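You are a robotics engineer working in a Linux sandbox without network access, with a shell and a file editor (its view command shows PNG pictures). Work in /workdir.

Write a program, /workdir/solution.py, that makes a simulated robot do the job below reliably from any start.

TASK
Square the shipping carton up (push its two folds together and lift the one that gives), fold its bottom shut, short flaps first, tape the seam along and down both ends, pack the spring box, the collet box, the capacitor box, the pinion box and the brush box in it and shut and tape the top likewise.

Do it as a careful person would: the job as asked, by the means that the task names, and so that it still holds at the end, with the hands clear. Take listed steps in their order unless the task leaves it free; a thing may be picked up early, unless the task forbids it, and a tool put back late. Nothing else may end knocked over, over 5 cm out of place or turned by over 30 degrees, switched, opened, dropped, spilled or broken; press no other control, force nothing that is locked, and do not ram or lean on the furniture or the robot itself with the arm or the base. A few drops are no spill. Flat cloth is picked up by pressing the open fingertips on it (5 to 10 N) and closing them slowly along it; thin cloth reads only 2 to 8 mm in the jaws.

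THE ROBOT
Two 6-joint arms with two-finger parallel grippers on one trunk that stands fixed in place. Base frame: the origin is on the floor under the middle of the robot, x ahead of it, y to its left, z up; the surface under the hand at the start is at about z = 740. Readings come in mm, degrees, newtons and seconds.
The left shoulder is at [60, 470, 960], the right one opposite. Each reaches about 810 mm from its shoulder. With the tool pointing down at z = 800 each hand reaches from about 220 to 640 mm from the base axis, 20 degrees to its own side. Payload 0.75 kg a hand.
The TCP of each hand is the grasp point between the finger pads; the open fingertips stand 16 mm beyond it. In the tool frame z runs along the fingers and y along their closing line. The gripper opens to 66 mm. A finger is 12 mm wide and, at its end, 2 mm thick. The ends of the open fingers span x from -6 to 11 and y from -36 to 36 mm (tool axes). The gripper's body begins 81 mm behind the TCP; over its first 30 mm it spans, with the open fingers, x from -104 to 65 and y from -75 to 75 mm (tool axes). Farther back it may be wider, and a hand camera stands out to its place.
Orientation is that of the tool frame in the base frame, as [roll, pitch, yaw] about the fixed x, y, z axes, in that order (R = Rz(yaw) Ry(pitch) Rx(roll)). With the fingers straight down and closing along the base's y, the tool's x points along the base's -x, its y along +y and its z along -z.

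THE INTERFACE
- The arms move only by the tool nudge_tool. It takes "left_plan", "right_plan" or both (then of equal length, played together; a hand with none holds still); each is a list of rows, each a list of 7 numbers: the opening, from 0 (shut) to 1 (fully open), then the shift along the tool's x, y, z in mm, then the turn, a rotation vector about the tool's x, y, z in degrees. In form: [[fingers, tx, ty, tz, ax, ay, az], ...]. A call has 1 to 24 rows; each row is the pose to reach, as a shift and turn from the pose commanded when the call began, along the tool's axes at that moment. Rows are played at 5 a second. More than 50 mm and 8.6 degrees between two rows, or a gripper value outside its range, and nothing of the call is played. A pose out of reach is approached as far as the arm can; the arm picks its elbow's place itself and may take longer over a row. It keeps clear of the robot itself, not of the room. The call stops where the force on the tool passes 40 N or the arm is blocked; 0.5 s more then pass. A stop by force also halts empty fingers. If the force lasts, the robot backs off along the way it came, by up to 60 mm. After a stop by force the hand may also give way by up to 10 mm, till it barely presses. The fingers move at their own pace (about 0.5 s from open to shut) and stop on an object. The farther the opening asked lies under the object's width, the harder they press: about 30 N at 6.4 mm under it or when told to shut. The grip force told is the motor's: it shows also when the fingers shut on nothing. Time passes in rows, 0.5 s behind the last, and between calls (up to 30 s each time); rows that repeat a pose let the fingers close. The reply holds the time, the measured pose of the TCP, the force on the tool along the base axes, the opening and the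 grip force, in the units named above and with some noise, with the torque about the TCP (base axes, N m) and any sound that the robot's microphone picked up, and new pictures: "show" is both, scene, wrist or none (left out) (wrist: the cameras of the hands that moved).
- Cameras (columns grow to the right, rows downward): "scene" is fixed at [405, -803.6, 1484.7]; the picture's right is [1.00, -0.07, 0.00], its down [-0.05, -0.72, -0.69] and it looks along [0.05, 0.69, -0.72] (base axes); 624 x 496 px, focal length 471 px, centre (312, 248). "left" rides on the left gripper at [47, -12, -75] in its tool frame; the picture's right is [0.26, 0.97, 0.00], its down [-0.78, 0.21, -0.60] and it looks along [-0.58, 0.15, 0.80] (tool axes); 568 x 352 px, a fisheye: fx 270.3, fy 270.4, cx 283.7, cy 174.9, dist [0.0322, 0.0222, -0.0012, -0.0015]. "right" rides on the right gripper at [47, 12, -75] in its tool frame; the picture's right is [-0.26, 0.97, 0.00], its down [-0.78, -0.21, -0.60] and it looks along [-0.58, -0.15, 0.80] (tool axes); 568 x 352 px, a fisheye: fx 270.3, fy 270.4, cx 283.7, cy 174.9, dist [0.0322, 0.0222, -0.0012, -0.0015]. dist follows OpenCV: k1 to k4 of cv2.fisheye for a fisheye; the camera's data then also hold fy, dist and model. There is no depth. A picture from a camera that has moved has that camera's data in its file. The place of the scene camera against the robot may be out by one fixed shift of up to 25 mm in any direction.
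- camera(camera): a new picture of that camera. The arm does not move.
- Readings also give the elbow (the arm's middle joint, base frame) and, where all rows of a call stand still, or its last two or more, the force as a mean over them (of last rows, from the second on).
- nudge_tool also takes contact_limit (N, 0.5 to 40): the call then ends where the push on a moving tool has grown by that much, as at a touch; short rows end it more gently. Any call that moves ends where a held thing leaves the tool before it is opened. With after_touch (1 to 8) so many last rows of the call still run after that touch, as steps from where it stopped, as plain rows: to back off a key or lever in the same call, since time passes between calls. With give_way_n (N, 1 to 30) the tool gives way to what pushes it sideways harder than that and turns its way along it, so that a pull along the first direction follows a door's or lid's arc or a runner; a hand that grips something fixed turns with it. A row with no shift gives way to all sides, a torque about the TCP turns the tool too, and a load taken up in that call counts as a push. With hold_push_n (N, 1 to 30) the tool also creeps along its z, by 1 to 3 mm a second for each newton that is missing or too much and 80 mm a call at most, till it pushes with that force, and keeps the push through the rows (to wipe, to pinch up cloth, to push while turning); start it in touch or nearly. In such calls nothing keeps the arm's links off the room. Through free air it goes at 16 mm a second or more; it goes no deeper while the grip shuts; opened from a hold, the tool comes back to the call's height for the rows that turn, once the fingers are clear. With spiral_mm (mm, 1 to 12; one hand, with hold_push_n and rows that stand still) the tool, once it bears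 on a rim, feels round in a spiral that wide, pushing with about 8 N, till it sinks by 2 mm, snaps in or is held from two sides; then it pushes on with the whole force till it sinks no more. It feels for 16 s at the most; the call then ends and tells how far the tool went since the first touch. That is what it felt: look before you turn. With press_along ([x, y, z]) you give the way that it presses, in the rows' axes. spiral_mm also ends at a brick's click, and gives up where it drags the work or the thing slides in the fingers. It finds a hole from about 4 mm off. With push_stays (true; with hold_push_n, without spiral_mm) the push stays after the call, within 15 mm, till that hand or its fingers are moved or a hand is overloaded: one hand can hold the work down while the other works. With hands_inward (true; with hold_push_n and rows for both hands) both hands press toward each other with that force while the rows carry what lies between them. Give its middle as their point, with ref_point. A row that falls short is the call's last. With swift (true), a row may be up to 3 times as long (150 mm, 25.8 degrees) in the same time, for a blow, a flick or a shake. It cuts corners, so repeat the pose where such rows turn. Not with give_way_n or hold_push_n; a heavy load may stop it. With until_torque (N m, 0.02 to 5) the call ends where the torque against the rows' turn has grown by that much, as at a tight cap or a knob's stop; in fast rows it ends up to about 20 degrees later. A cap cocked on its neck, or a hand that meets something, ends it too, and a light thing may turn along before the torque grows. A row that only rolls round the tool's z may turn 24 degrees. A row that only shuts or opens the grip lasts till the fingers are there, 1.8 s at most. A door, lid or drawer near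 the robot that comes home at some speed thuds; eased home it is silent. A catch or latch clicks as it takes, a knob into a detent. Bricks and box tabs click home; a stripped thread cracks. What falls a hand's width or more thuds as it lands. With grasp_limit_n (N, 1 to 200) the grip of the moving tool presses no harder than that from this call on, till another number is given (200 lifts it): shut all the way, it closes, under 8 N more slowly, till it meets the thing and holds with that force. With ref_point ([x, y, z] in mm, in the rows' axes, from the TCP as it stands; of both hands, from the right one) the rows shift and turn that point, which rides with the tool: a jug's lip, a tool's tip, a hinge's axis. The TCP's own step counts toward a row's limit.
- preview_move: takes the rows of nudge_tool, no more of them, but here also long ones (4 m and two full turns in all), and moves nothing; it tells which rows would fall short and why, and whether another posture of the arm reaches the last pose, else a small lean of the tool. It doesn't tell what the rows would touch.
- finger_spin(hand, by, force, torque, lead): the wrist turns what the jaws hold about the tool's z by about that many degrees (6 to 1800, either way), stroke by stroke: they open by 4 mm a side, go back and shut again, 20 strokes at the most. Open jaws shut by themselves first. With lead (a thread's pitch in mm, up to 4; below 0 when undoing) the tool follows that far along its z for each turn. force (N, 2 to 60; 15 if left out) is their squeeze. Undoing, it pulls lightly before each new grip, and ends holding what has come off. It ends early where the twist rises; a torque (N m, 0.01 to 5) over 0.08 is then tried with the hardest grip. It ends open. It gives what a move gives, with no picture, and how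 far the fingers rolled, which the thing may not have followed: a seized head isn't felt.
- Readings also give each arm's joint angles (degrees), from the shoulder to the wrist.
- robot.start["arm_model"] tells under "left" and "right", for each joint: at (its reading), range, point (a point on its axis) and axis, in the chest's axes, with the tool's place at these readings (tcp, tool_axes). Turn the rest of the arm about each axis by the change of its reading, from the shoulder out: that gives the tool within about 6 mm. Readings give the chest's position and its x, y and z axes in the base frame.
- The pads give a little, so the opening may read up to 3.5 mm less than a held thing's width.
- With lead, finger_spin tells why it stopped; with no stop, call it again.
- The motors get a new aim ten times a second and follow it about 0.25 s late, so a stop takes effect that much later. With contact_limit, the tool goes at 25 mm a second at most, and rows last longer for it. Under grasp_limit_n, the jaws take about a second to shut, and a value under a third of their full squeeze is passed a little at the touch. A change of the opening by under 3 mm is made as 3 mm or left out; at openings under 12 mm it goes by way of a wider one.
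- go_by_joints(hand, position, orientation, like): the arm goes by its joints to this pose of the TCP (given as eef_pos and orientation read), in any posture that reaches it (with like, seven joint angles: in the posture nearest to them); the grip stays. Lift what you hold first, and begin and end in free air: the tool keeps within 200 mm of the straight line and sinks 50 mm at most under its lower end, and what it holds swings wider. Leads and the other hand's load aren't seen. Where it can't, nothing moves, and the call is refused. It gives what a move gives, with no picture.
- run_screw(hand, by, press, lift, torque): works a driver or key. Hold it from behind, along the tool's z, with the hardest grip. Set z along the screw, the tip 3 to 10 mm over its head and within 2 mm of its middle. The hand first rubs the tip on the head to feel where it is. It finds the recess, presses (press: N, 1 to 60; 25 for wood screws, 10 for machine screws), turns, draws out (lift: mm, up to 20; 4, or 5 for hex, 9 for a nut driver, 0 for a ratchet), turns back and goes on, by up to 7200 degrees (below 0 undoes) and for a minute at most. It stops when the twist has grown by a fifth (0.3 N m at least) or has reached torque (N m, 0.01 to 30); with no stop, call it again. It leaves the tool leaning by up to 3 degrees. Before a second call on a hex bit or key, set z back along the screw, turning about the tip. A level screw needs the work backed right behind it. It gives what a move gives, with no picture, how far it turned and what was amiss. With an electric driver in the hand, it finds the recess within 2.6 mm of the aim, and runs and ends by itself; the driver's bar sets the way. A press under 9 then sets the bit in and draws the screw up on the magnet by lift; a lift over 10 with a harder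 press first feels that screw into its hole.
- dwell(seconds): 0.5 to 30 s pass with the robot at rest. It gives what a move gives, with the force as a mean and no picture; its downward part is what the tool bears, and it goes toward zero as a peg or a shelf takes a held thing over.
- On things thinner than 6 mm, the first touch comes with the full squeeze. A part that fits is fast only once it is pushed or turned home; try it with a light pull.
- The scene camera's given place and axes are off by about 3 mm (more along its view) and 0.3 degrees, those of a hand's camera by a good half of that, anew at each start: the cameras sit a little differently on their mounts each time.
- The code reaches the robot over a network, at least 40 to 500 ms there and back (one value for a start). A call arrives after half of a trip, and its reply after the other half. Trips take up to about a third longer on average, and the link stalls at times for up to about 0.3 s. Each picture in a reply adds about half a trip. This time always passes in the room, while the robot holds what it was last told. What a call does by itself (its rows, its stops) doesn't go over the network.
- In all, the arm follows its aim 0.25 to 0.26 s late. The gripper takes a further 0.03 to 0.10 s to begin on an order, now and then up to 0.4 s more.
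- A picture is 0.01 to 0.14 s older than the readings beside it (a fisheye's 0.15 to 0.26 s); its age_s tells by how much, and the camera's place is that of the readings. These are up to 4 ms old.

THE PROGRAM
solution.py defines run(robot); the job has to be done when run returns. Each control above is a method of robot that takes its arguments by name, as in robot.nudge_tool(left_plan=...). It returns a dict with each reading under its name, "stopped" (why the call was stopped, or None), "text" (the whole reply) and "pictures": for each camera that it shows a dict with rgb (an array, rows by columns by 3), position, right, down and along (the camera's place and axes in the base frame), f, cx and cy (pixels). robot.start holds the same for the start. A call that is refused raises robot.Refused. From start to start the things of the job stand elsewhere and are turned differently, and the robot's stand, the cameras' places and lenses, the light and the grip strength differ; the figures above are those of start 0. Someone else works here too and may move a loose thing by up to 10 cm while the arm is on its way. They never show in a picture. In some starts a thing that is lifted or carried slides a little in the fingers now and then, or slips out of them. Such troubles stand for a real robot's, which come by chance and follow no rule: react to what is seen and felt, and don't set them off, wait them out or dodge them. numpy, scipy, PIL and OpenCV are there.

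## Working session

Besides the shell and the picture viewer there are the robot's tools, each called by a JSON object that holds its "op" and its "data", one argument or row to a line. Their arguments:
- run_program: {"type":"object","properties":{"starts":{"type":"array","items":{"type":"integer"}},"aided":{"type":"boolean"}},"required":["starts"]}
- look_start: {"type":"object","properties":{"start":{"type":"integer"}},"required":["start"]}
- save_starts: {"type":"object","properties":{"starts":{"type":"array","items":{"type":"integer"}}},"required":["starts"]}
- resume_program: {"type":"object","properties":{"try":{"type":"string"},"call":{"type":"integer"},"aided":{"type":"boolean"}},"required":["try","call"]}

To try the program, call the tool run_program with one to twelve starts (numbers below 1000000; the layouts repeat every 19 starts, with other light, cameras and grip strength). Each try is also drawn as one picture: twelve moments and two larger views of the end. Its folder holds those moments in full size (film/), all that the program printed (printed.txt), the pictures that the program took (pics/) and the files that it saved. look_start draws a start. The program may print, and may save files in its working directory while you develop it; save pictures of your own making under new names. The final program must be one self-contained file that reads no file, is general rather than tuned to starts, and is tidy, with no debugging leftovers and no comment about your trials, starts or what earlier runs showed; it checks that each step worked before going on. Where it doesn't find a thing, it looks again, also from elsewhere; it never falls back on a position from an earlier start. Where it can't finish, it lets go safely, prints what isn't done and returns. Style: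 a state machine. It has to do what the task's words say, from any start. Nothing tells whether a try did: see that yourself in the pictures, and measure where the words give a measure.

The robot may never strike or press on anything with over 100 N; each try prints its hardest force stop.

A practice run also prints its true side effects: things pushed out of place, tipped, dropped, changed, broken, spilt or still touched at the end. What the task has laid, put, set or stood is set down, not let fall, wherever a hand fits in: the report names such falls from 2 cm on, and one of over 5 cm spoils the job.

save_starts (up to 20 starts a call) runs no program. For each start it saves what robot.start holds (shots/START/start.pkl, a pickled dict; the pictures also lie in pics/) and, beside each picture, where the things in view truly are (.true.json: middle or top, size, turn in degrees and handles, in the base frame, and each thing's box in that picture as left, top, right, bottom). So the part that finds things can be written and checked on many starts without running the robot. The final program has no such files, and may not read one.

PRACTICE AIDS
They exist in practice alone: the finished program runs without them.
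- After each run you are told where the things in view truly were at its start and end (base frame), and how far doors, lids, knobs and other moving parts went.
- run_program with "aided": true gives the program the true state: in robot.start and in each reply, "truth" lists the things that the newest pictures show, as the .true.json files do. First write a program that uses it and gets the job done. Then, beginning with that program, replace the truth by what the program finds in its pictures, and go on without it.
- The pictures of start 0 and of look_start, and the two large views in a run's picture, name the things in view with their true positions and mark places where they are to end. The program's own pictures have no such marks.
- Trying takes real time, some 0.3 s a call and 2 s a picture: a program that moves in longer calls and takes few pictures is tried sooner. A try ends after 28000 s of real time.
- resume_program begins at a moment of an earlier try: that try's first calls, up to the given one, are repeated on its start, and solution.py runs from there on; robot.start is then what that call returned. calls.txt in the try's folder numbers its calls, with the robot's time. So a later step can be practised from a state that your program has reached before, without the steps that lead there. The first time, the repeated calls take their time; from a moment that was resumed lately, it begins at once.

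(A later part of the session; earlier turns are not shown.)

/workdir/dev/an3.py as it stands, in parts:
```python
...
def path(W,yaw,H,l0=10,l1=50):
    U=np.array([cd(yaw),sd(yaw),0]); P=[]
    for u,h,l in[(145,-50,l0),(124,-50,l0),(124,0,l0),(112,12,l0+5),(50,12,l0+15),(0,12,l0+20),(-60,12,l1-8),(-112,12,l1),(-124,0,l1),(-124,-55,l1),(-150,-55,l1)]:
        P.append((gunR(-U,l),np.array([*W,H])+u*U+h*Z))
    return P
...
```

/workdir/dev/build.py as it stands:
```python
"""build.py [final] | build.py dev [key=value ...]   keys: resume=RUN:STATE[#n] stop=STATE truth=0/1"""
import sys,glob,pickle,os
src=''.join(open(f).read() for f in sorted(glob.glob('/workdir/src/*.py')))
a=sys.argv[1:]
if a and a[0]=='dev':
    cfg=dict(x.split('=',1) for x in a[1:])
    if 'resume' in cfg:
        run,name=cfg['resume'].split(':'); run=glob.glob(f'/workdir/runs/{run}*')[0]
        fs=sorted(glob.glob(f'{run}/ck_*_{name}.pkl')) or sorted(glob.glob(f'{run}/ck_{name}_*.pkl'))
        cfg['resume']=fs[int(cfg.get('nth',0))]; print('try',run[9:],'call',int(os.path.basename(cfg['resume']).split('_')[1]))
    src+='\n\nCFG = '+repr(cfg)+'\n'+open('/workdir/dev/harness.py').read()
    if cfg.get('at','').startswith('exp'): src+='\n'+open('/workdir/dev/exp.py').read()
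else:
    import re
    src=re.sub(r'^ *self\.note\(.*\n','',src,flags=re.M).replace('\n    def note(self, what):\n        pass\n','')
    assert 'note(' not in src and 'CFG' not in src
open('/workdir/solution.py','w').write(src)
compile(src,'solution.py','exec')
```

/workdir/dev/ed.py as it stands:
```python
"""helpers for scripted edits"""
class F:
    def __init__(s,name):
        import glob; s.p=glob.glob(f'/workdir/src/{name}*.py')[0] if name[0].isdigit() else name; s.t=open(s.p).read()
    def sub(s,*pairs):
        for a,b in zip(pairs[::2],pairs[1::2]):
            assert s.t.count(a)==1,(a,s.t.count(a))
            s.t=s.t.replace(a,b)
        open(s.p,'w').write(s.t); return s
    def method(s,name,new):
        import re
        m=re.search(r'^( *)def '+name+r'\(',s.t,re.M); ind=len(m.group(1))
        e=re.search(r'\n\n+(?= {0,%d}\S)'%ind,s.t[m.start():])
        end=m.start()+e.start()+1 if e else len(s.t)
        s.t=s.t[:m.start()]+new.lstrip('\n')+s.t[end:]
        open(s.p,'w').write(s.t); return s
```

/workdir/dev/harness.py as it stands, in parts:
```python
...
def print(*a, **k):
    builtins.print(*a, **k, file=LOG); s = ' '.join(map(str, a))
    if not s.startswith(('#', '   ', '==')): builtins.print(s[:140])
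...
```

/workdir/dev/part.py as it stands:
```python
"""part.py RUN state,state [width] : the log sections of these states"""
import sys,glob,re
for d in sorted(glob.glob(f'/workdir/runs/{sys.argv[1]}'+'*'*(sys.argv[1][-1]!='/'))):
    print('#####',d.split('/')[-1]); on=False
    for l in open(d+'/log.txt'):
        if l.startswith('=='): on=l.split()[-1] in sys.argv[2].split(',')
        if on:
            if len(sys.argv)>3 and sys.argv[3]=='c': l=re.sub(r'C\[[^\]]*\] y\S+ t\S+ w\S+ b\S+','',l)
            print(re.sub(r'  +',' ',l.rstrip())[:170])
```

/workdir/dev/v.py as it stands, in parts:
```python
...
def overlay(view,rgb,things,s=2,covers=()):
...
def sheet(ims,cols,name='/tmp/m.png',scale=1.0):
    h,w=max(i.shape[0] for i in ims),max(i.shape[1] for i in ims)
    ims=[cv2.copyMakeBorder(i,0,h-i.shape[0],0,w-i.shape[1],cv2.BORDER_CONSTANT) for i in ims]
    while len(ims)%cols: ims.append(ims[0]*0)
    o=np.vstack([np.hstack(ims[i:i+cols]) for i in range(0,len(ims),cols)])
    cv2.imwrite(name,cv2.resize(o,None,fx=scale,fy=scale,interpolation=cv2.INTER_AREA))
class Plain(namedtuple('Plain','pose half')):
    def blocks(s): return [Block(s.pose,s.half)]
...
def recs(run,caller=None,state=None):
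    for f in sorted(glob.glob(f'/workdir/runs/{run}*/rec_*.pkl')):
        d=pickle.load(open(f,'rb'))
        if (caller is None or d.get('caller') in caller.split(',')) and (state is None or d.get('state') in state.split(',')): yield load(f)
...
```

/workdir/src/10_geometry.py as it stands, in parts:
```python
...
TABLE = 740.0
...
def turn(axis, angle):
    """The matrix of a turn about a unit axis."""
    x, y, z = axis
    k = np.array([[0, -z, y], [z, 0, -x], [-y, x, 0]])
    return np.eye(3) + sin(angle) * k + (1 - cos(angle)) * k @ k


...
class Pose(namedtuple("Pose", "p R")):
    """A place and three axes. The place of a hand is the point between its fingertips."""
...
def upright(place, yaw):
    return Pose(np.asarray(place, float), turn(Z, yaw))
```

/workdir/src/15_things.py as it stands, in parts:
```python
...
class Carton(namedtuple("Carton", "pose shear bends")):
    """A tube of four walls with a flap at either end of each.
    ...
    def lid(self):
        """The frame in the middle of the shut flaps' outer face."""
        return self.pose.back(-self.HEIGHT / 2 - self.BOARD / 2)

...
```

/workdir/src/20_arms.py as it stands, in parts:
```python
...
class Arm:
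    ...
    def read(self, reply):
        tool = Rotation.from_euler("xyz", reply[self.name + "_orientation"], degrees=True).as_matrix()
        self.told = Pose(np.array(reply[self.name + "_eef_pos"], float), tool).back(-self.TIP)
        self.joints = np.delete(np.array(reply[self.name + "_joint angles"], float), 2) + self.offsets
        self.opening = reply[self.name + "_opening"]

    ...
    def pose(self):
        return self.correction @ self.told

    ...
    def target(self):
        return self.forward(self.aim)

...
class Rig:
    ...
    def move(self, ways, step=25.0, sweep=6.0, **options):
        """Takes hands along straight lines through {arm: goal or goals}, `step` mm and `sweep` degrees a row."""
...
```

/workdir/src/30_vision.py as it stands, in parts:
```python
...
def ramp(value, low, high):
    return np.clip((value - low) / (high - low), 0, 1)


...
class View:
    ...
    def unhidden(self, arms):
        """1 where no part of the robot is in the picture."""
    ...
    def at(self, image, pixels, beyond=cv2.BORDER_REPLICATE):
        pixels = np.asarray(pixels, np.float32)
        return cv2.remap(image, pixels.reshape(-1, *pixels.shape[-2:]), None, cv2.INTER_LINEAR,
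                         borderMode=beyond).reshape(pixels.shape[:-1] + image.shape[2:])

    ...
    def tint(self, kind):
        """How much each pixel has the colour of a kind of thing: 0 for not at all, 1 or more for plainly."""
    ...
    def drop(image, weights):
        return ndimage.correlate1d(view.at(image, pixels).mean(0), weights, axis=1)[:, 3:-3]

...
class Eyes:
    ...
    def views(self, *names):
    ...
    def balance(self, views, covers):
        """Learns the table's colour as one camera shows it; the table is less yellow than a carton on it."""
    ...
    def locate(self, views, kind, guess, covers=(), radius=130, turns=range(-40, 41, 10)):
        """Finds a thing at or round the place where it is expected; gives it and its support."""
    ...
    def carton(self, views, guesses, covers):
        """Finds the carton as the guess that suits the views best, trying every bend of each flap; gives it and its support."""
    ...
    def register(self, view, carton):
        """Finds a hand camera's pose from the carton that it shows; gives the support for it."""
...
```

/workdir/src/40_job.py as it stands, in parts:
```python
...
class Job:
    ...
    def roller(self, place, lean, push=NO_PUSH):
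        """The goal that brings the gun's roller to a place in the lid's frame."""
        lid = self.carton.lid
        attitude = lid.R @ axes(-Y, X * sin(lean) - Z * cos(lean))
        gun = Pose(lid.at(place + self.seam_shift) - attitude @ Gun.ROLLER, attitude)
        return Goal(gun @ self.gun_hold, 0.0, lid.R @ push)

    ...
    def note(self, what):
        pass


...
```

```bash
cd /workdir; cp -r src keep/src_136; python - <<'E'
import sys; sys.path.insert(0,'/workdir/dev')
from ed import F
F('40').sub('''                rig.move({arm: self.roller(place, lean, onward - force * normal)}, step=5)
                self.note("overrun")
''','''                for pull in (1, 5, 9):
                    rig.move({arm: self.roller(place, lean, pull * onward - force * normal)}, step=5)
                    self.note("overrun")
                    if (arm.target.at(arm.contact) - arm.pose.at(arm.contact)) @ self.carton.lid.R @ onward < 8:
                        break
''')
E
ls runs/136_start2126/ | grep ck_.*tape; python dev/build.py dev resume=136_start2126:tape nth=0 stop=put_gun snap=left,scene snapin=tape
```

```text
ck_0218_tape.pkl
ck_0294_check_tape.pkl
ck_0322_tape.pkl
ck_0398_check_tape.pkl
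ck_0426_tape.pkl
ck_0504_check_tape.pkl
ck_0534_tape.pkl
ck_0607_check_tape.pkl
ck_0636_tape.pkl
ck_0712_check_tape.pkl
try runs/136_start2126 call 218
```

{"op": "resume_program", "data": {
  "try": "runs/136_start2126",
  "call": 218,
  "aided": true
}}

```text
start 2126: the program ran to its end; ended at 690 s after 122 calls; force stops 0; side effects: sp gun is still touched; picture: runs/137_start2126/film.png
truly, at the start (base frame, mm): shipping carton middle [362.0, -101.0, 742.0], turned -66.0 degrees; spring box middle [317.0, 106.0, 753.0], turned -157.0 degrees; shipping carton inside top [323.0, -118.0, 818.0], turned -66.0 degrees; collet box middle [554.0, 73.0, 755.0], turned -72.0 degrees; capacitor box middle [430.0, 112.0, 756.0], turned -74.0 degrees; pinion box middle [512.0, 170.0, 758.0], turned 71.0 degrees; brush box middle [421.0, 228.0, 752.0], turned 12.0 degrees; shipping carton left bottom flap middle [272.0, -103.0, 748.0], turned to 0.0 degrees (shut 90.0, open 0.0); shipping carton left wall middle [347.0, -69.0, 748.0], turned to 2.0 degrees (shut 90.0, open 0.0); shipping carton front bottom flap middle [283.0, -136.0, 742.0], turned to 0.0 degrees (shut 90.0, open 0.0); shipping carton back bottom flap middle [344.0, -273.0, 751.0], turned to 0.0 degrees (shut 90.0, open 0.0); shipping carton back wall middle [423.0, -238.0, 751.0], turned to 178.0 degrees (shut 90.0, open 0.0); shipping carton left top flap middle [423.0, -36.0, 748.0], turned to 0.0 degrees (shut 90.0, open 0.0); shipping carton front top flap middle [440.0, -66.0, 742.0], turned to 0.0 degrees (shut 90.0, open 0.0); shipping carton right bottom flap middle [362.0, -304.0, 744.0], turned to -0.0 degrees (shut 90.0, open 0.0); shipping carton right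 wall middle [437.0, -270.0, 744.0], turned to 2.0 degrees (shut 90.0, open 0.0)
truly, at the end (base frame, mm): shipping carton middle [401.0, -189.0, 864.0], turned -51.0 degrees; spring box middle [317.0, 106.0, 753.0], turned -157.0 degrees; shipping carton inside top [460.0, -140.0, 906.0], turned -51.0 degrees; collet box middle [338.0, 256.0, 755.0], turned -180.0 degrees; capacitor box middle [420.0, 303.0, 756.0], turned 180.0 degrees; pinion box middle [512.0, 170.0, 758.0], turned 71.0 degrees; brush box middle [421.0, 228.0, 752.0], turned 12.0 degrees; red tape gun middle [321.0, 40.0, 1122.0], turned -29.0 degrees; shipping carton back bottom flap middle [494.0, -120.0, 912.0], turned to 90.3 degrees (shut 90.0, open 0.0); shipping carton left bottom flap middle [414.0, -86.0, 908.0], turned to 90.0 degrees (shut 90.0, open 0.0); shipping carton front bottom flap middle [430.0, -164.0, 912.0], turned to 90.2 degrees (shut 90.0, open 0.0); shipping carton right bottom flap middle [510.0, -198.0, 908.0], turned to 90.0 degrees (shut 90.0, open 0.0); shipping carton back wall middle [523.0, -96.0, 864.0], turned to 92.5 degrees (shut 90.0, open 0.0); shipping carton left wall middle [391.0, -56.0, 864.0], turned to 87.5 degrees (shut 90.0, open 0.0); shipping carton right wall middle [533.0, -229.0, 864.0], turned to 87.5 degrees (shut 90.0, open 0.0); shipping carton back top flap middle [523.0, -97.0, 778.0], turned to 0.9 degrees (shut 90.0, open 0.0)
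truly, parts that move: shipping carton left bottom flap turns from 90 (shut) to 0 (open) degrees: 0 at the start, 0 to 146.3 on the way, 90 at the end; shipping carton left wall turns from 90 (shut) to 0 (open) degrees: 2 at the start, 2 to 133.4 on the way, 87.5 at the end; shipping carton front bottom flap turns from 90 (shut) to 0 (open) degrees: 0 at the start, -4.4 to 90.3 on the way, 90.2 at the end; shipping carton back bottom flap turns from 90 (shut) to 0 (open) degrees: 0 at the start, -12.5 to 90.3 on the way, 90.3 at the end; shipping carton back wall turns from 90 (shut) to 0 (open) degrees: 178 at the start, 46.6 to 178 on the way, 92.5 at the end; shipping carton left top flap turns from 90 (shut) to 0 (open) degrees: 0 at the start, 0 to 0 on the way, 0 at the end; shipping carton front top flap turns from 90 (shut) to 0 (open) degrees: 0 at the start, -1.2 to 1.8 on the way, -1.2 at the end; shipping carton right bottom flap turns from 90 (shut) to 0 (open) degrees: -0 at the start, -0 to 146.3 on the way, 90 at the end
end r=146 cpu=3
```

```bash
cd /workdir; python dev/part.py 137_start2126 tape 2>&1 | cut -c1-170 | grep -A12 "roller\[-9" | head -16;  cat > /tmp/a.py <<'E'
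exec(open('/workdir/dev/v.py').read())
R=list(recs('137_start2126'))
print([(r.n,r.caller,len(r.views)) for r in R][-14:])
E
python /tmp/a.py; ls runs/137_start2126 | head -70 | tr '\n' ' '
```

```text
#303 rolled l[0 0 7]o0 r[-2 -2 -1]o22 roller[-92 4 11] lean12 hold[-48 -20 -10] s35 rip
#306 overrun l[1 1 7]o0 r[ 10 -11 -1]o22 roller[-92 2 11] lean14 hold[-48 -20 -10] s37
#309 overrun l[1 1 7]o0 r[-22 16 -8]o22 roller[-145 -6 3] lean10 hold[-49 -20 -9] s36 rip
#316 near l[2 2 7]o0 r[-1 1 -4]o22 roller[-125 -6 -21] lean56 hold[-50 -20 -7] s38
#319 ('land', -12) l[2 2 7]o0 r[ 7 -5 -4]o23 roller[-126 -1 -34] lean50 hold[-50 -19 -8] s37 rip
#322 ('land', -3) l[2 2 7]o0 r[ 0 0 -2]o24 roller[-126 -9 -35] lean49 hold[-51 -19 -8] s39
#325 ('land', -1) l[2 2 7]o0 r[-3 1 -1]o24 C[ 460 -146 864] y-51 t0 w87 b90/90/90/90 roller[-127 -11 -37] lean48 hold[-51 -19 -9] s40
#327 ('pressed', array([16., 0., -2.])) l[2 2 7]o0 r[-3 1 -1]o24 roller[-127 -11 -37] lean48 hold[-51 -19 -9] s40
#330 rolled l[2 1 7]o0 r[-2 0 1]o24 C[ 460 -146 864] y-50 t0 w88 b90/90/90/90 roller[-125 -10 -54] lean48 hold[-51 -19 -9] s40 rip
#333 overrun l[2 1 7]o0 r[-2 0 2]o24 roller[-126 -9 -58] lean48 hold[-51 -18 -9] s39
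#337 cut l[2 1 7]o0 r[ 1 2 -5]o23 roller[-224 23 57] lean22 hold[-51 -21 -9] s39 snap
[(226, 'tape', 2), (232, 'confirm', 2), (238, 'tape', 1)]
calls.txt ck_0218_tape.pkl ck_0340_put_gun.pkl film film.png log.txt pics plays.txt printed.txt rec_0226.pkl rec_0232.pkl rec_0238.pkl snap_0235_left.png snap_0236_scene.png snap_0241_left.png snap_0242_scene.png snap_0244_left.png snap_0245_scene.png snap_0247_left.png snap_0248_scene.png snap_0250_left.png snap_0251_scene.png snap_0252_left.png snap_0253_scene.png snap_0255_left.png snap_0256_scene.png snap_0258_left.png snap_0259_scene.png snap_0264_left.png snap_0265_scene.png snap_0267_left.png snap_0268_scene.png snap_0269_left.png snap_0270_scene.png snap_0272_left.png snap_0273_scene.png snap_0275_left.png snap_0276_scene.png snap_0278_left.png snap_0279_scene.png snap_0281_left.png snap_0282_scene.png snap_0285_left.png snap_0286_scene.png snap_0289_left.png snap_0290_scene.png snap_0292_left.png snap_0293_scene.png snap_0294_left.png snap_0295_scene.png snap_0297_left.png snap_0298_scene.png snap_0300_left.png snap_0301_scene.png snap_0303_left.png snap_0304_scene.png snap_0306_left.png snap_0307_scene.png snap_0309_left.png snap_0310_scene.png snap_0316_left.png snap_0317_scene.png snap_0319_left.png snap_0320_scene.png snap_0322_left.png snap_0323_scene.png snap_0325_left.png snap_0326_scene.png snap_0327_left.png snap_0328_scene.png 
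```

```bash
cd /workdir; cat > /tmp/a.py <<'E'
exec(open('/workdir/dev/v.py').read())
d='/workdir/runs/137_start2126/'
ims=[cv2.imread(d+f) for f in ('snap_0306_left.png','snap_0307_scene.png','snap_0309_left.png','snap_0310_scene.png')]
ims=[i if i.shape[1]==568 else cv2.resize(i[40:300,150:480],None,fx=1.7,fy=1.7,interpolation=cv2.INTER_CUBIC) for i in ims]
sheet(ims,2,scale=1.2)
E
python /tmp/a.py
```

```text
(no output)
```

View /tmp/m.png

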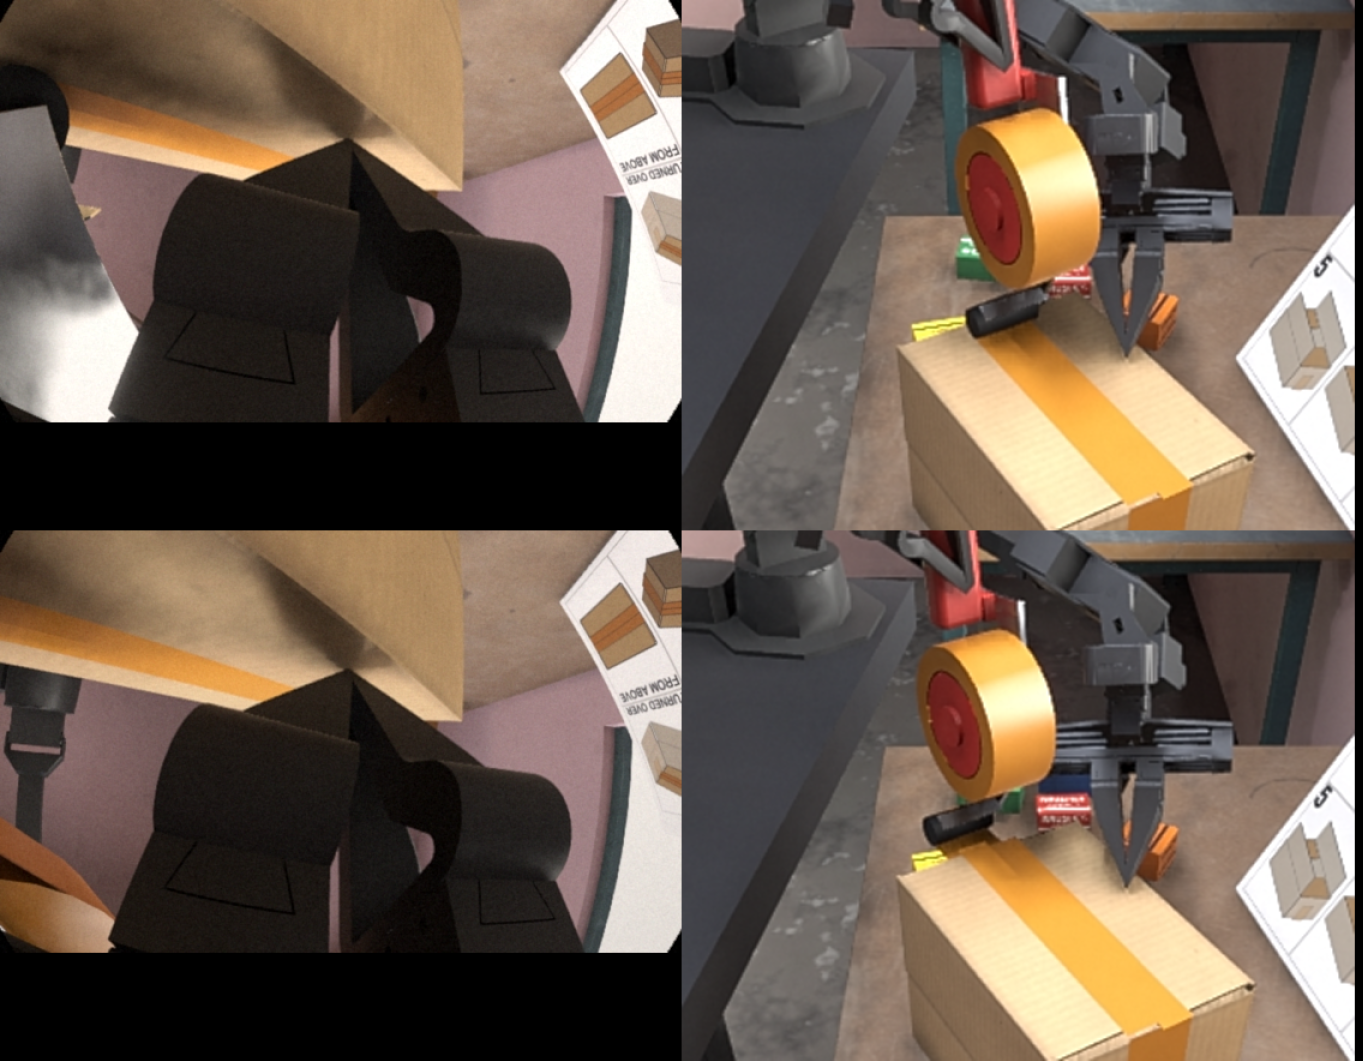

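```bash
cd /workdir; python - <<'E'
import sys; sys.path.insert(0,'/workdir/dev')
from ed import F
F('40').sub('for pull in (1, 5, 9):','for pull in (1, 3, 5, 8):')
F('30').sub('''        self.clear = self.unhidden(arms)
''','''        self.white = ramp(cv2.GaussianBlur(rgb, (0, 0), 0.7)[..., 1:], 220, 254).mean(2)
        self.clear = self.unhidden(arms)
''','''    outline = np.maximum(drop(view.tint(kind), step), 0.7 * ramp(drop(view.light, step), 0.1, 0.45) if kind == "carton" else 0)
''','''    outline = drop(view.tint(kind), step)
    if kind == "carton":
        outline = np.maximum(outline, 0.7 * ramp(drop(view.light, step) + 0.7 * drop(view.white, step), 0.1, 0.45))
''')
E
cat > /tmp/a.py <<'E'
exec(open('/workdir/dev/v.py').read())
import itertools as it
for run in sys.argv[1:]:
  R=list(it.islice(recs(run),12))
  r0=R[0]; E=r0.E; E.table={n:np.array([0.18,0.15]) for n in('scene','left','right')}
  sc=r0.views[0]
  flat = Carton(upright([460, -220, TABLE + 6.6], -80) @ Pose(np.zeros(3), turn(X, 90)), 2.0, (0.0,) * 8)
  E.balance([sc],())
  c,s=E.locate([sc],'carton',flat,radius=240,turns=range(-48,49,8)); print(run,round(s,2))
  ims=[]
  for k in (1,6):
    vs=[r.views[0] for r in R[k:k+5]]
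    E.balance(vs,c.blocks())
    ss=[E.register(v,c) for v in vs]
    print(np.round(ss,2).tolist(), [v.x[3:].round().astype(int).tolist() for v in vs])
    if min(ss)<0.8: ims=[overlay(v,v.rgb,[('carton',c)],s=1) for v in vs]
  if ims and '2110' in run: sheet(ims[:6],3,scale=1)
E
python /tmp/a.py 136_start2110 136_start2045 136_start2160 136_start2130 136_start2167
```

```text
136_start2110 0.95
[0.96, 0.95, 0.97, 0.96, 0.93] [[-1, 2, 3], [-2, 2, 4], [-1, 4, 3], [-3, 3, 2], [0, 2, 2]]
[0.66, 0.63, 0.55, 0.68, 0.65] [[1, 1, 0], [3, 1, -1], [-6, 0, -3], [1, -1, 0], [-2, -4, -2]]
136_start2045 0.98
[0.96, 0.95, 0.96, 0.96, 0.95] [[-2, 2, 4], [-3, 3, 3], [0, 3, 4], [-3, 2, 3], [0, 3, 3]]
[0.92, 0.94, 0.79, 0.94, 0.94] [[2, -1, -2], [2, 1, -1], [3, -1, -1], [2, 1, -2], [1, -1, -2]]
136_start2160 0.97
[0.96, 0.95, 0.97, 0.96, 0.95] [[-2, 4, 2], [-2, 3, 5], [-2, 5, 3], [-2, 4, 4], [-2, 4, 2]]
[0.94, 0.94, 0.91, 0.94, 0.94] [[1, -1, 2], [0, -3, 1], [1, 1, 4], [1, -3, 1], [2, -2, 2]]
136_start2130 0.97
[0.96, 0.96, 0.94, 0.96, 0.96] [[-1, -3, -3], [0, -2, -4], [-1, -3, -3], [1, -4, -3], [-1, -3, -2]]
[0.96, 0.93, 0.94, 0.92, 0.93] [[-2, -1, 0], [-2, -1, 1], [0, -1, 2], [-2, 0, 0], [-1, -2, 1]]
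136_start2167 0.96
[0.94, 0.95, 0.97, 0.96, 0.95] [[-1, 2, 3], [-3, 1, 3], [-1, 3, 3], [-3, 2, 3], [0, 3, 2]]
[0.95, 0.95, 0.93, 0.91, 0.92] [[3, 2, 0], [3, 1, -1], [2, 2, -2], [3, 1, -1], [2, 3, -2]]
```

View /tmp/m.png

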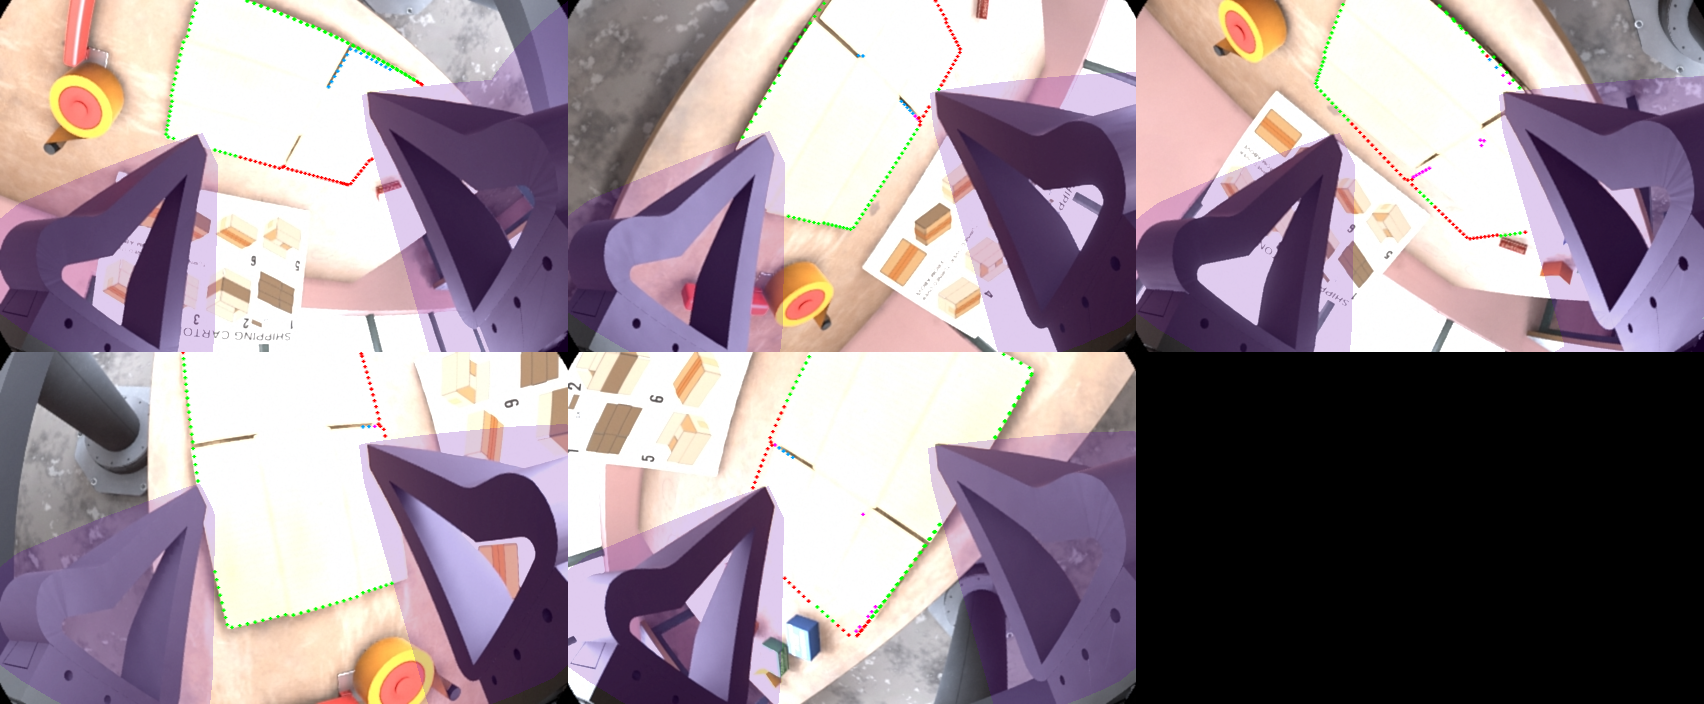

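```bash
cd /workdir; python - <<'E'
import sys; sys.path.insert(0,'/workdir/dev')
from ed import F
F('30').sub('''        rgb = np.asarray(picture["rgb"], np.float32)
''','''        rgb = cv2.GaussianBlur(np.asarray(picture["rgb"], np.float32), (0, 0), 0.7)
''','np.log(cv2.GaussianBlur(rgb, (0, 0), 0.7) + 12)','np.log(rgb + 12)','ramp(cv2.GaussianBlur(rgb, (0, 0), 0.7)[..., 1:], 220, 254)','ramp(rgb[..., 1:], 220, 254)')
E
python dev/build.py dev; df -h /workdir | tail -1
```

```text
/dev/vda        252G   25G   58G  30% /
```

{"op": "run_program", "data": {
  "starts": [2110,2126,2201,2202,2203,2204,2205,2206,2207,2208,2209,2210],
  "aided": true
}}

```text
start 2110: the program ran to its end; ended at 4386 s after 1853 calls; force stops 0; side effects: none; picture: runs/138_start2110/film.png
truly, at the start (base frame, mm): shipping carton middle [499.0, -151.0, 742.0], turned -73.0 degrees; spring box middle [354.0, 261.0, 753.0], turned -102.0 degrees; shipping carton inside top [458.0, -163.0, 818.0], turned -73.0 degrees; collet box middle [385.0, 162.0, 755.0], turned -50.0 degrees; capacitor box middle [387.0, 47.0, 756.0], turned 134.0 degrees; pinion box middle [475.0, 184.0, 758.0], turned 106.0 degrees; brush box middle [551.0, 96.0, 752.0], turned -33.0 degrees; shipping carton left bottom flap middle [410.0, -141.0, 748.0], turned to 0.0 degrees (shut 90.0, open 0.0); shipping carton front bottom flap middle [416.0, -176.0, 742.0], turned to 0.0 degrees (shut 90.0, open 0.0); shipping carton left wall middle [489.0, -117.0, 748.0], turned to 2.0 degrees (shut 90.0, open 0.0); shipping carton back bottom flap middle [459.0, -319.0, 751.0], turned to 0.0 degrees (shut 90.0, open 0.0); shipping carton back wall middle [541.0, -295.0, 751.0], turned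 to 178.0 degrees (shut 90.0, open 0.0); shipping carton right bottom flap middle [472.0, -352.0, 744.0], turned to -0.0 degrees (shut 90.0, open 0.0); shipping carton left top flap middle [568.0, -94.0, 748.0], turned to 0.0 degrees (shut 90.0, open 0.0); shipping carton front top flap middle [581.0, -126.0, 742.0], turned to 0.0 degrees (shut 90.0, open 0.0); shipping carton right wall middle [551.0, -328.0, 744.0], turned to 2.0 degrees (shut 90.0, open 0.0)
truly, at the end (base frame, mm): shipping carton middle [488.0, -104.0, 790.0], turned -46.0 degrees; shipping carton inside top [432.0, -157.0, 748.0], turned -46.0 degrees; collet box middle [437.0, -113.0, 761.0], turned -138.0 degrees; capacitor box middle [476.0, -162.0, 763.0], turned 42.0 degrees; brush box middle [382.0, 64.0, 752.0], turned -180.0 degrees; shipping carton back top flap middle [357.0, -234.0, 861.0], turned to -53.7 degrees (shut 90.0, open 0.0)
truly, parts that move: shipping carton left bottom flap turns from 90 (shut) to 0 (open) degrees: 0 at the start, -0.4 to 142.4 on the way, 89.7 at the end; shipping carton front bottom flap turns from 90 (shut) to 0 (open) degrees: 0 at the start, -1.5 to 90.3 on the way, 90 at the end; shipping carton left wall turns from 90 (shut) to 0 (open) degrees: 2 at the start, 2 to 135 on the way, 88.1 at the end; shipping carton back bottom flap turns from 90 (shut) to 0 (open) degrees: 0 at the start, -6.1 to 90.4 on the way, 90 at the end; shipping carton back wall turns from 90 (shut) to 0 (open) degrees: 178 at the start, 45 to 178 on the way, 91.9 at the end; shipping carton right bottom flap turns from 90 (shut) to 0 (open) degrees: -0 at the start, -6.8 to 144.7 on the way, 89.7 at the end; shipping carton left top flap turns from 90 (shut) to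 0 (open) degrees: 0 at the start, -2.4 to 0 on the way, -1.4 at the end; shipping carton front top flap turns from 90 (shut) to 0 (open) degrees: 0 at the start, -111.3 to 15.8 on the way, -65.9 at the end
survey: the hand cameras do not show the carton well
survey: the hand cameras do not show the carton well
seek: a box is not in sight
clear: the fingers have missed the capacitor box
check_tape: the tape is not whole
check_tape: the tape is not whole
check_tape: the tape is not whole
check_tape: the tape is not whole
pack: the spring box is not where it was
pack: the collet box is not where it was
pack: the collet box is not where it was
pack: the collet box is not where it was
pack: the capacitor box is not where it was
pack: the capacitor box is not where it was
pack: the capacitor box is not where it was
pack: the pinion box is not where it was
pack: the pinion box is not where it was
pack: the pinion box is not where it was
pack: the pinion box is not where it was
seek: a box is not in sight
seek: a box is not in sight
seek: a box is not in sight
seek: a box is not in sight
seek: a box is not in sight
seek: a box is not in sight
seek: a box is not in sight
seek: a box is not in sight
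pack: the brush box is not where it was
pack: the brush box is not where it was
Giving up at 'pack': the brush box is not packed; the top is not shut and taped.
end r=2640 cpu=131

start 2126: the program ran to its end; ended at 1920 s after 819 calls; force stops 0; side effects: none; picture: runs/138_start2126/film.png
truly, at the start (base frame, mm): shipping carton middle [362.0, -101.0, 742.0], turned -66.0 degrees; spring box middle [317.0, 106.0, 753.0], turned -157.0 degrees; shipping carton inside top [323.0, -118.0, 818.0], turned -66.0 degrees; collet box middle [554.0, 73.0, 755.0], turned -72.0 degrees; capacitor box middle [430.0, 112.0, 756.0], turned -74.0 degrees; pinion box middle [512.0, 170.0, 758.0], turned 71.0 degrees; brush box middle [421.0, 228.0, 752.0], turned 12.0 degrees; shipping carton left bottom flap middle [272.0, -103.0, 748.0], turned to 0.0 degrees (shut 90.0, open 0.0); shipping carton left wall middle [347.0, -69.0, 748.0], turned to 2.0 degrees (shut 90.0, open 0.0); shipping carton front bottom flap middle [283.0, -136.0, 742.0], turned to 0.0 degrees (shut 90.0, open 0.0); shipping carton back bottom flap middle [344.0, -273.0, 751.0], turned to 0.0 degrees (shut 90.0, open 0.0); shipping carton back wall middle [423.0, -238.0, 751.0], turned to 178.0 degrees (shut 90.0, open 0.0); shipping carton left top flap middle [423.0, -36.0, 748.0], turned to 0.0 degrees (shut 90.0, open 0.0); shipping carton front top flap middle [440.0, -66.0, 742.0], turned to 0.0 degrees (shut 90.0, open 0.0); shipping carton right bottom flap middle [362.0, -304.0, 744.0], turned to -0.0 degrees (shut 90.0, open 0.0); shipping carton right wall middle [437.0, -270.0, 744.0], turned to 2.0 degrees (shut 90.0, open 0.0)
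truly, at the end (base frame, mm): shipping carton middle [509.0, -92.0, 790.0], turned -46.0 degrees; shipping carton inside top [455.0, -145.0, 748.0], turned -46.0 degrees
truly, parts that move: shipping carton left bottom flap turns from 90 (shut) to 0 (open) degrees: 0 at the start, 0 to 142.8 on the way, 89.7 at the end; shipping carton left wall turns from 90 (shut) to 0 (open) degrees: 2 at the start, 2 to 134.3 on the way, 87.9 at the end; shipping carton front bottom flap turns from 90 (shut) to 0 (open) degrees: 0 at the start, -2.5 to 90.3 on the way, 90 at the end; shipping carton back bottom flap turns from 90 (shut) to 0 (open) degrees: 0 at the start, -9.3 to 90.3 on the way, 90 at the end; shipping carton back wall turns from 90 (shut) to 0 (open) degrees: 178 at the start, 45.7 to 178 on the way, 92.1 at the end; shipping carton left top flap turns from 90 (shut) to 0 (open) degrees: 0 at the start, -1.3 to 142.5 on the way, 90 at the end; shipping carton front top flap turns from 90 (shut) to 0 (open) degrees: 0 at the start, -88.4 to 90.4 on the way, 90.3 at the end; shipping carton right bottom flap turns from 90 (shut) to 0 (open) degrees: -0 at the start, -0 to 145.6 on the way, 89.7 at the end
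The carton is packed, shut and taped.
end r=1215 cpu=75

start 2201: the program ran to its end; ended at 2367 s after 995 calls; force stops 0; side effects: none; picture: runs/138_start2201/film.png
truly, at the start (base frame, mm): shipping carton middle [496.0, -186.0, 742.0], turned -73.0 degrees; spring box middle [493.0, 232.0, 753.0], turned -134.0 degrees; shipping carton inside top [456.0, -198.0, 818.0], turned -73.0 degrees; collet box middle [298.0, 104.0, 755.0], turned 137.0 degrees; capacitor box middle [464.0, 4.0, 756.0], turned 71.0 degrees; pinion box middle [289.0, 194.0, 758.0], turned 21.0 degrees; brush box middle [348.0, -7.0, 752.0], turned -83.0 degrees; shipping carton left bottom flap middle [407.0, -177.0, 748.0], turned to 0.0 degrees (shut 90.0, open 0.0); shipping carton front bottom flap middle [414.0, -211.0, 742.0], turned to 0.0 degrees (shut 90.0, open 0.0); shipping carton left wall middle [486.0, -152.0, 748.0], turned to 2.0 degrees (shut 90.0, open 0.0); shipping carton back bottom flap middle [458.0, -354.0, 751.0], turned to 0.0 degrees (shut 90.0, open 0.0); shipping carton right bottom flap middle [472.0, -387.0, 744.0], turned to -0.0 degrees (shut 90.0, open 0.0); shipping carton back wall middle [541.0, -329.0, 751.0], turned to 178.0 degrees (shut 90.0, open 0.0); shipping carton left top flap middle [565.0, -128.0, 748.0], turned to 0.0 degrees (shut 90.0, open 0.0); shipping carton front top flap middle [579.0, -160.0, 742.0], turned to 0.0 degrees (shut 90.0, open 0.0); shipping carton right wall middle [551.0, -363.0, 744.0], turned to 2.0 degrees (shut 90.0, open 0.0)
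truly, at the end (base frame, mm): shipping carton middle [491.0, -106.0, 790.0], turned -44.0 degrees; shipping carton inside top [438.0, -161.0, 748.0], turned -44.0 degrees
truly, parts that move: shipping carton left bottom flap turns from 90 (shut) to 0 (open) degrees: 0 at the start, -1.2 to 142.4 on the way, 89.7 at the end; shipping carton front bottom flap turns from 90 (shut) to 0 (open) degrees: 0 at the start, -1.5 to 90.3 on the way, 90 at the end; shipping carton left wall turns from 90 (shut) to 0 (open) degrees: 2 at the start, 2 to 135 on the way, 88.6 at the end; shipping carton back bottom flap turns from 90 (shut) to 0 (open) degrees: 0 at the start, -7.2 to 90.4 on the way, 90 at the end; shipping carton right bottom flap turns from 90 (shut) to 0 (open) degrees: -0 at the start, -1.9 to 146.7 on the way, 89.7 at the end; shipping carton back wall turns from 90 (shut) to 0 (open) degrees: 178 at the start, 45 to 178 on the way, 91.4 at the end; shipping carton left top flap turns from 90 (shut) to 0 (open) degrees: 0 at the start, -1.9 to 142.4 on the way, 90 at the end; shipping carton front top flap turns from 90 (shut) to 0 (open) degrees: 0 at the start, -102.5 to 90.4 on the way, 90.3 at the end
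pack: the fingers have missed the spring box
!! STOP 476 stopped in row 7 (right hand): the held thing left the tool; the commanded pose is now the measured one
pack: stopped in row 7 (right hand): the held thing left the tool; the commanded pose is now the measured one
!! STOP 505 stopped in row 6 (right hand): the held thing left the tool; the commanded pose is now the measured one
pack: stopped in row 6 (right hand): the held thing left the tool; the commanded pose is now the measured one
seek: a box is not in sight
pack: the spring box is not as it was
The carton is packed, shut and taped.
end r=1493 cpu=81

start 2202: the program ran to its end; ended at 2039 s after 805 calls; force stops 0; side effects: none; picture: runs/138_start2202/film.png
truly, at the start (base frame, mm): shipping carton middle [362.0, -101.0, 742.0], turned -66.0 degrees; spring box middle [317.0, 106.0, 753.0], turned -157.0 degrees; shipping carton inside top [323.0, -118.0, 818.0], turned -66.0 degrees; collet box middle [554.0, 73.0, 755.0], turned -72.0 degrees; capacitor box middle [430.0, 112.0, 756.0], turned -74.0 degrees; pinion box middle [512.0, 170.0, 758.0], turned 71.0 degrees; brush box middle [421.0, 228.0, 752.0], turned 12.0 degrees; shipping carton left wall middle [347.0, -69.0, 748.0], turned to 2.0 degrees (shut 90.0, open 0.0); shipping carton left bottom flap middle [272.0, -103.0, 748.0], turned to 0.0 degrees (shut 90.0, open 0.0); shipping carton front bottom flap middle [283.0, -136.0, 742.0], turned to 0.0 degrees (shut 90.0, open 0.0); shipping carton back wall middle [423.0, -238.0, 751.0], turned to 178.0 degrees (shut 90.0, open 0.0); shipping carton left top flap middle [423.0, -36.0, 748.0], turned to 0.0 degrees (shut 90.0, open 0.0); shipping carton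 back bottom flap middle [344.0, -273.0, 751.0], turned to 0.0 degrees (shut 90.0, open 0.0); shipping carton front top flap middle [440.0, -66.0, 742.0], turned to 0.0 degrees (shut 90.0, open 0.0); shipping carton right wall middle [437.0, -270.0, 744.0], turned to 2.0 degrees (shut 90.0, open 0.0); shipping carton back top flap middle [501.0, -203.0, 751.0], turned to 0.0 degrees (shut 90.0, open 0.0)
truly, at the end (base frame, mm): shipping carton middle [486.0, -85.0, 790.0], turned -35.0 degrees; shipping carton inside top [442.0, -148.0, 748.0], turned -35.0 degrees
truly, parts that move: shipping carton left wall turns from 90 (shut) to 0 (open) degrees: 2 at the start, 2 to 133.1 on the way, 89.3 at the end; shipping carton left bottom flap turns from 90 (shut) to 0 (open) degrees: 0 at the start, 0 to 142.8 on the way, 89.7 at the end; shipping carton front bottom flap turns from 90 (shut) to 0 (open) degrees: 0 at the start, -2.6 to 90.3 on the way, 90 at the end; shipping carton back wall turns from 90 (shut) to 0 (open) degrees: 178 at the start, 46.9 to 178 on the way, 90.7 at the end; shipping carton left top flap turns from 90 (shut) to 0 (open) degrees: 0 at the start, -0.5 to 142.5 on the way, 90 at the end; shipping carton back bottom flap turns from 90 (shut) to 0 (open) degrees: 0 at the start, -9.3 to 90.3 on the way, 90 at the end; shipping carton front top flap turns from 90 (shut) to 0 (open) degrees: 0 at the start, -89.8 to 90.3 on the way, 90.3 at the end; shipping carton right wall turns from 90 (shut) to 0 (open) degrees: 2 at the start, 2 to 133.1 on the way, 89.3 at the end
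The carton is packed, shut and taped.
end r=1217 cpu=69

start 2203: the program ran to its end; ended at 2067 s after 886 calls; force stops 0; side effects: none; picture: runs/138_start2203/film.png
truly, at the start (base frame, mm): shipping carton middle [463.0, -45.0, 742.0], turned -90.0 degrees; spring box middle [440.0, 269.0, 753.0], turned -82.0 degrees; shipping carton inside top [421.0, -45.0, 818.0], turned -90.0 degrees; collet box middle [370.0, 283.0, 755.0], turned -106.0 degrees; capacitor box middle [462.0, 148.0, 756.0], turned -169.0 degrees; pinion box middle [515.0, 281.0, 758.0], turned -7.0 degrees; brush box middle [593.0, 277.0, 752.0], turned 98.0 degrees; shipping carton left bottom flap middle [381.0, -9.0, 748.0], turned to 0.0 degrees (shut 90.0, open 0.0); shipping carton front bottom flap middle [377.0, -44.0, 742.0], turned to 0.0 degrees (shut 90.0, open 0.0); shipping carton back bottom flap middle [376.0, -194.0, 751.0], turned to 0.0 degrees (shut 90.0, open 0.0); shipping carton left wall middle [463.0, -10.0, 748.0], turned to 2.0 degrees (shut 90.0, open 0.0); shipping carton right bottom flap middle [380.0, -229.0, 744.0], turned to -0.0 degrees (shut 90.0, open 0.0); shipping carton back wall middle [462.0, -195.0, 751.0], turned to 178.0 degrees (shut 90.0, open 0.0); shipping carton right wall middle [462.0, -230.0, 744.0], turned to 2.0 degrees (shut 90.0, open 0.0); shipping carton left top flap middle [546.0, -10.0, 748.0], turned to 0.0 degrees (shut 90.0, open 0.0); shipping carton front top flap middle [550.0, -45.0, 742.0], turned to 0.0 degrees (shut 90.0, open 0.0)
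truly, at the end (base frame, mm): shipping carton middle [497.0, -108.0, 790.0], turned -46.0 degrees; shipping carton inside top [442.0, -161.0, 748.0], turned -46.0 degrees
truly, parts that move: shipping carton left bottom flap turns from 90 (shut) to 0 (open) degrees: 0 at the start, 0 to 142.5 on the way, 89.7 at the end; shipping carton front bottom flap turns from 90 (shut) to 0 (open) degrees: 0 at the start, -3.5 to 90.3 on the way, 90 at the end; shipping carton back bottom flap turns from 90 (shut) to 0 (open) degrees: 0 at the start, -8.1 to 90.3 on the way, 90 at the end; shipping carton left wall turns from 90 (shut) to 0 (open) degrees: 2 at the start, 2 to 135 on the way, 88.1 at the end; shipping carton right bottom flap turns from 90 (shut) to 0 (open) degrees: -0 at the start, -4.6 to 145.5 on the way, 89.7 at the end; shipping carton back wall turns from 90 (shut) to 0 (open) degrees: 178 at the start, 45 to 178 on the way, 91.8 at the end; shipping carton right wall turns from 90 (shut) to 0 (open) degrees: 2 at the start, 2 to 135 on the way, 88.2 at the end; shipping carton left top flap turns from 90 (shut) to 0 (open) degrees: 0 at the start, -1.8 to 142.5 on the way, 90 at the end
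!! STOP 243 stopped in row 6 (right hand): the held thing left the tool; the commanded pose is now the measured one
take_gun: stopped in row 6 (right hand): the held thing left the tool; the commanded pose is now the measured one
pack: the fingers have missed the spring box
!! STOP 532 stopped in row 5 (right hand): the held thing left the tool; the commanded pose is now the measured one
pack: stopped in row 5 (right hand): the held thing left the tool; the commanded pose is now the measured one
The carton is packed, shut and taped.
end r=1324 cpu=89

start 2204: the program ran to its end; ended at 2200 s after 953 calls; force stops 0; side effects: none; picture: runs/138_start2204/film.png
truly, at the start (base frame, mm): shipping carton middle [422.0, -254.0, 742.0], turned -56.0 degrees; spring box middle [583.0, 19.0, 753.0], turned 175.0 degrees; shipping carton inside top [387.0, -277.0, 818.0], turned -56.0 degrees; collet box middle [509.0, 152.0, 755.0], turned 123.0 degrees; capacitor box middle [377.0, 64.0, 756.0], turned 170.0 degrees; pinion box middle [358.0, 172.0, 758.0], turned -117.0 degrees; brush box middle [491.0, -15.0, 752.0], turned 129.0 degrees; shipping carton left bottom flap middle [334.0, -271.0, 748.0], turned to 0.0 degrees (shut 90.0, open 0.0); shipping carton front bottom flap middle [350.0, -302.0, 742.0], turned to 0.0 degrees (shut 90.0, open 0.0); shipping carton left wall middle [402.0, -225.0, 748.0], turned to 2.0 degrees (shut 90.0, open 0.0); shipping carton back bottom flap middle [433.0, -427.0, 751.0], turned to 0.0 degrees (shut 90.0, open 0.0); shipping carton back wall middle [505.0, -379.0, 751.0], turned to 178.0 degrees (shut 90.0, open 0.0); shipping carton right bottom flap middle [456.0, -454.0, 744.0], turned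 to -0.0 degrees (shut 90.0, open 0.0); shipping carton left top flap middle [471.0, -179.0, 748.0], turned to 0.0 degrees (shut 90.0, open 0.0); shipping carton front top flap middle [494.0, -206.0, 742.0], turned to 0.0 degrees (shut 90.0, open 0.0); shipping carton right wall middle [525.0, -408.0, 744.0], turned to 2.0 degrees (shut 90.0, open 0.0)
truly, at the end (base frame, mm): shipping carton middle [501.0, -84.0, 790.0], turned -35.0 degrees; shipping carton inside top [457.0, -147.0, 748.0], turned -35.0 degrees
truly, parts that move: shipping carton left bottom flap turns from 90 (shut) to 0 (open) degrees: 0 at the start, -2.8 to 143 on the way, 89.7 at the end; shipping carton front bottom flap turns from 90 (shut) to 0 (open) degrees: 0 at the start, -1.5 to 90.3 on the way, 90 at the end; shipping carton left wall turns from 90 (shut) to 0 (open) degrees: 2 at the start, 2 to 135 on the way, 88.8 at the end; shipping carton back bottom flap turns from 90 (shut) to 0 (open) degrees: 0 at the start, -8.7 to 90.4 on the way, 90 at the end; shipping carton back wall turns from 90 (shut) to 0 (open) degrees: 178 at the start, 45 to 178 on the way, 91.2 at the end; shipping carton right bottom flap turns from 90 (shut) to 0 (open) degrees: -0 at the start, -2.4 to 145.5 on the way, 89.7 at the end; shipping carton left top flap turns from 90 (shut) to 0 (open) degrees: 0 at the start, -2.5 to 142.4 on the way, 90 at the end; shipping carton front top flap turns from 90 (shut) to 0 (open) degrees: 0 at the start, -105.3 to 90.3 on the way, 90.3 at the end
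!! STOP 296 stopped in row 5 (right hand): the held thing left the tool; the commanded pose is now the measured one
take_gun: stopped in row 5 (right hand): the held thing left the tool; the commanded pose is now the measured one
!! STOP 689 stopped in row 6 (left hand): the held thing left the tool; the commanded pose is now the measured one
pack: stopped in row 6 (left hand): the held thing left the tool; the commanded pose is now the measured one
seek: a box is not in sight
The carton is packed, shut and taped.
end r=1358 cpu=84

start 2205: the program ran to its end; ended at 466 s after 160 calls; force stops 0; side effects: sp carton back bottom is still touched; picture: runs/138_start2205/film.png
truly, at the start (base frame, mm): shipping carton middle [499.0, -151.0, 742.0], turned -73.0 degrees; spring box middle [354.0, 261.0, 753.0], turned -102.0 degrees; shipping carton inside top [458.0, -163.0, 818.0], turned -73.0 degrees; collet box middle [385.0, 162.0, 755.0], turned -50.0 degrees; capacitor box middle [387.0, 47.0, 756.0], turned 134.0 degrees; pinion box middle [475.0, 183.0, 758.0], turned 106.0 degrees; brush box middle [551.0, 96.0, 752.0], turned -33.0 degrees; shipping carton left bottom flap middle [410.0, -141.0, 748.0], turned to 0.0 degrees (shut 90.0, open 0.0); shipping carton front bottom flap middle [416.0, -176.0, 742.0], turned to 0.0 degrees (shut 90.0, open 0.0); shipping carton left wall middle [489.0, -117.0, 748.0], turned to 2.0 degrees (shut 90.0, open 0.0); shipping carton back bottom flap middle [458.0, -319.0, 751.0], turned to 0.0 degrees (shut 90.0, open 0.0); shipping carton left top flap middle [568.0, -94.0, 748.0], turned to 0.0 degrees (shut 90.0, open 0.0); shipping carton back wall middle [541.0, -295.0, 751.0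], turned to 178.0 degrees (shut 90.0, open 0.0); shipping carton front top flap middle [581.0, -127.0, 742.0], turned to 0.0 degrees (shut 90.0, open 0.0); shipping carton back top flap middle [624.0, -270.0, 751.0], turned to 0.0 degrees (shut 90.0, open 0.0)
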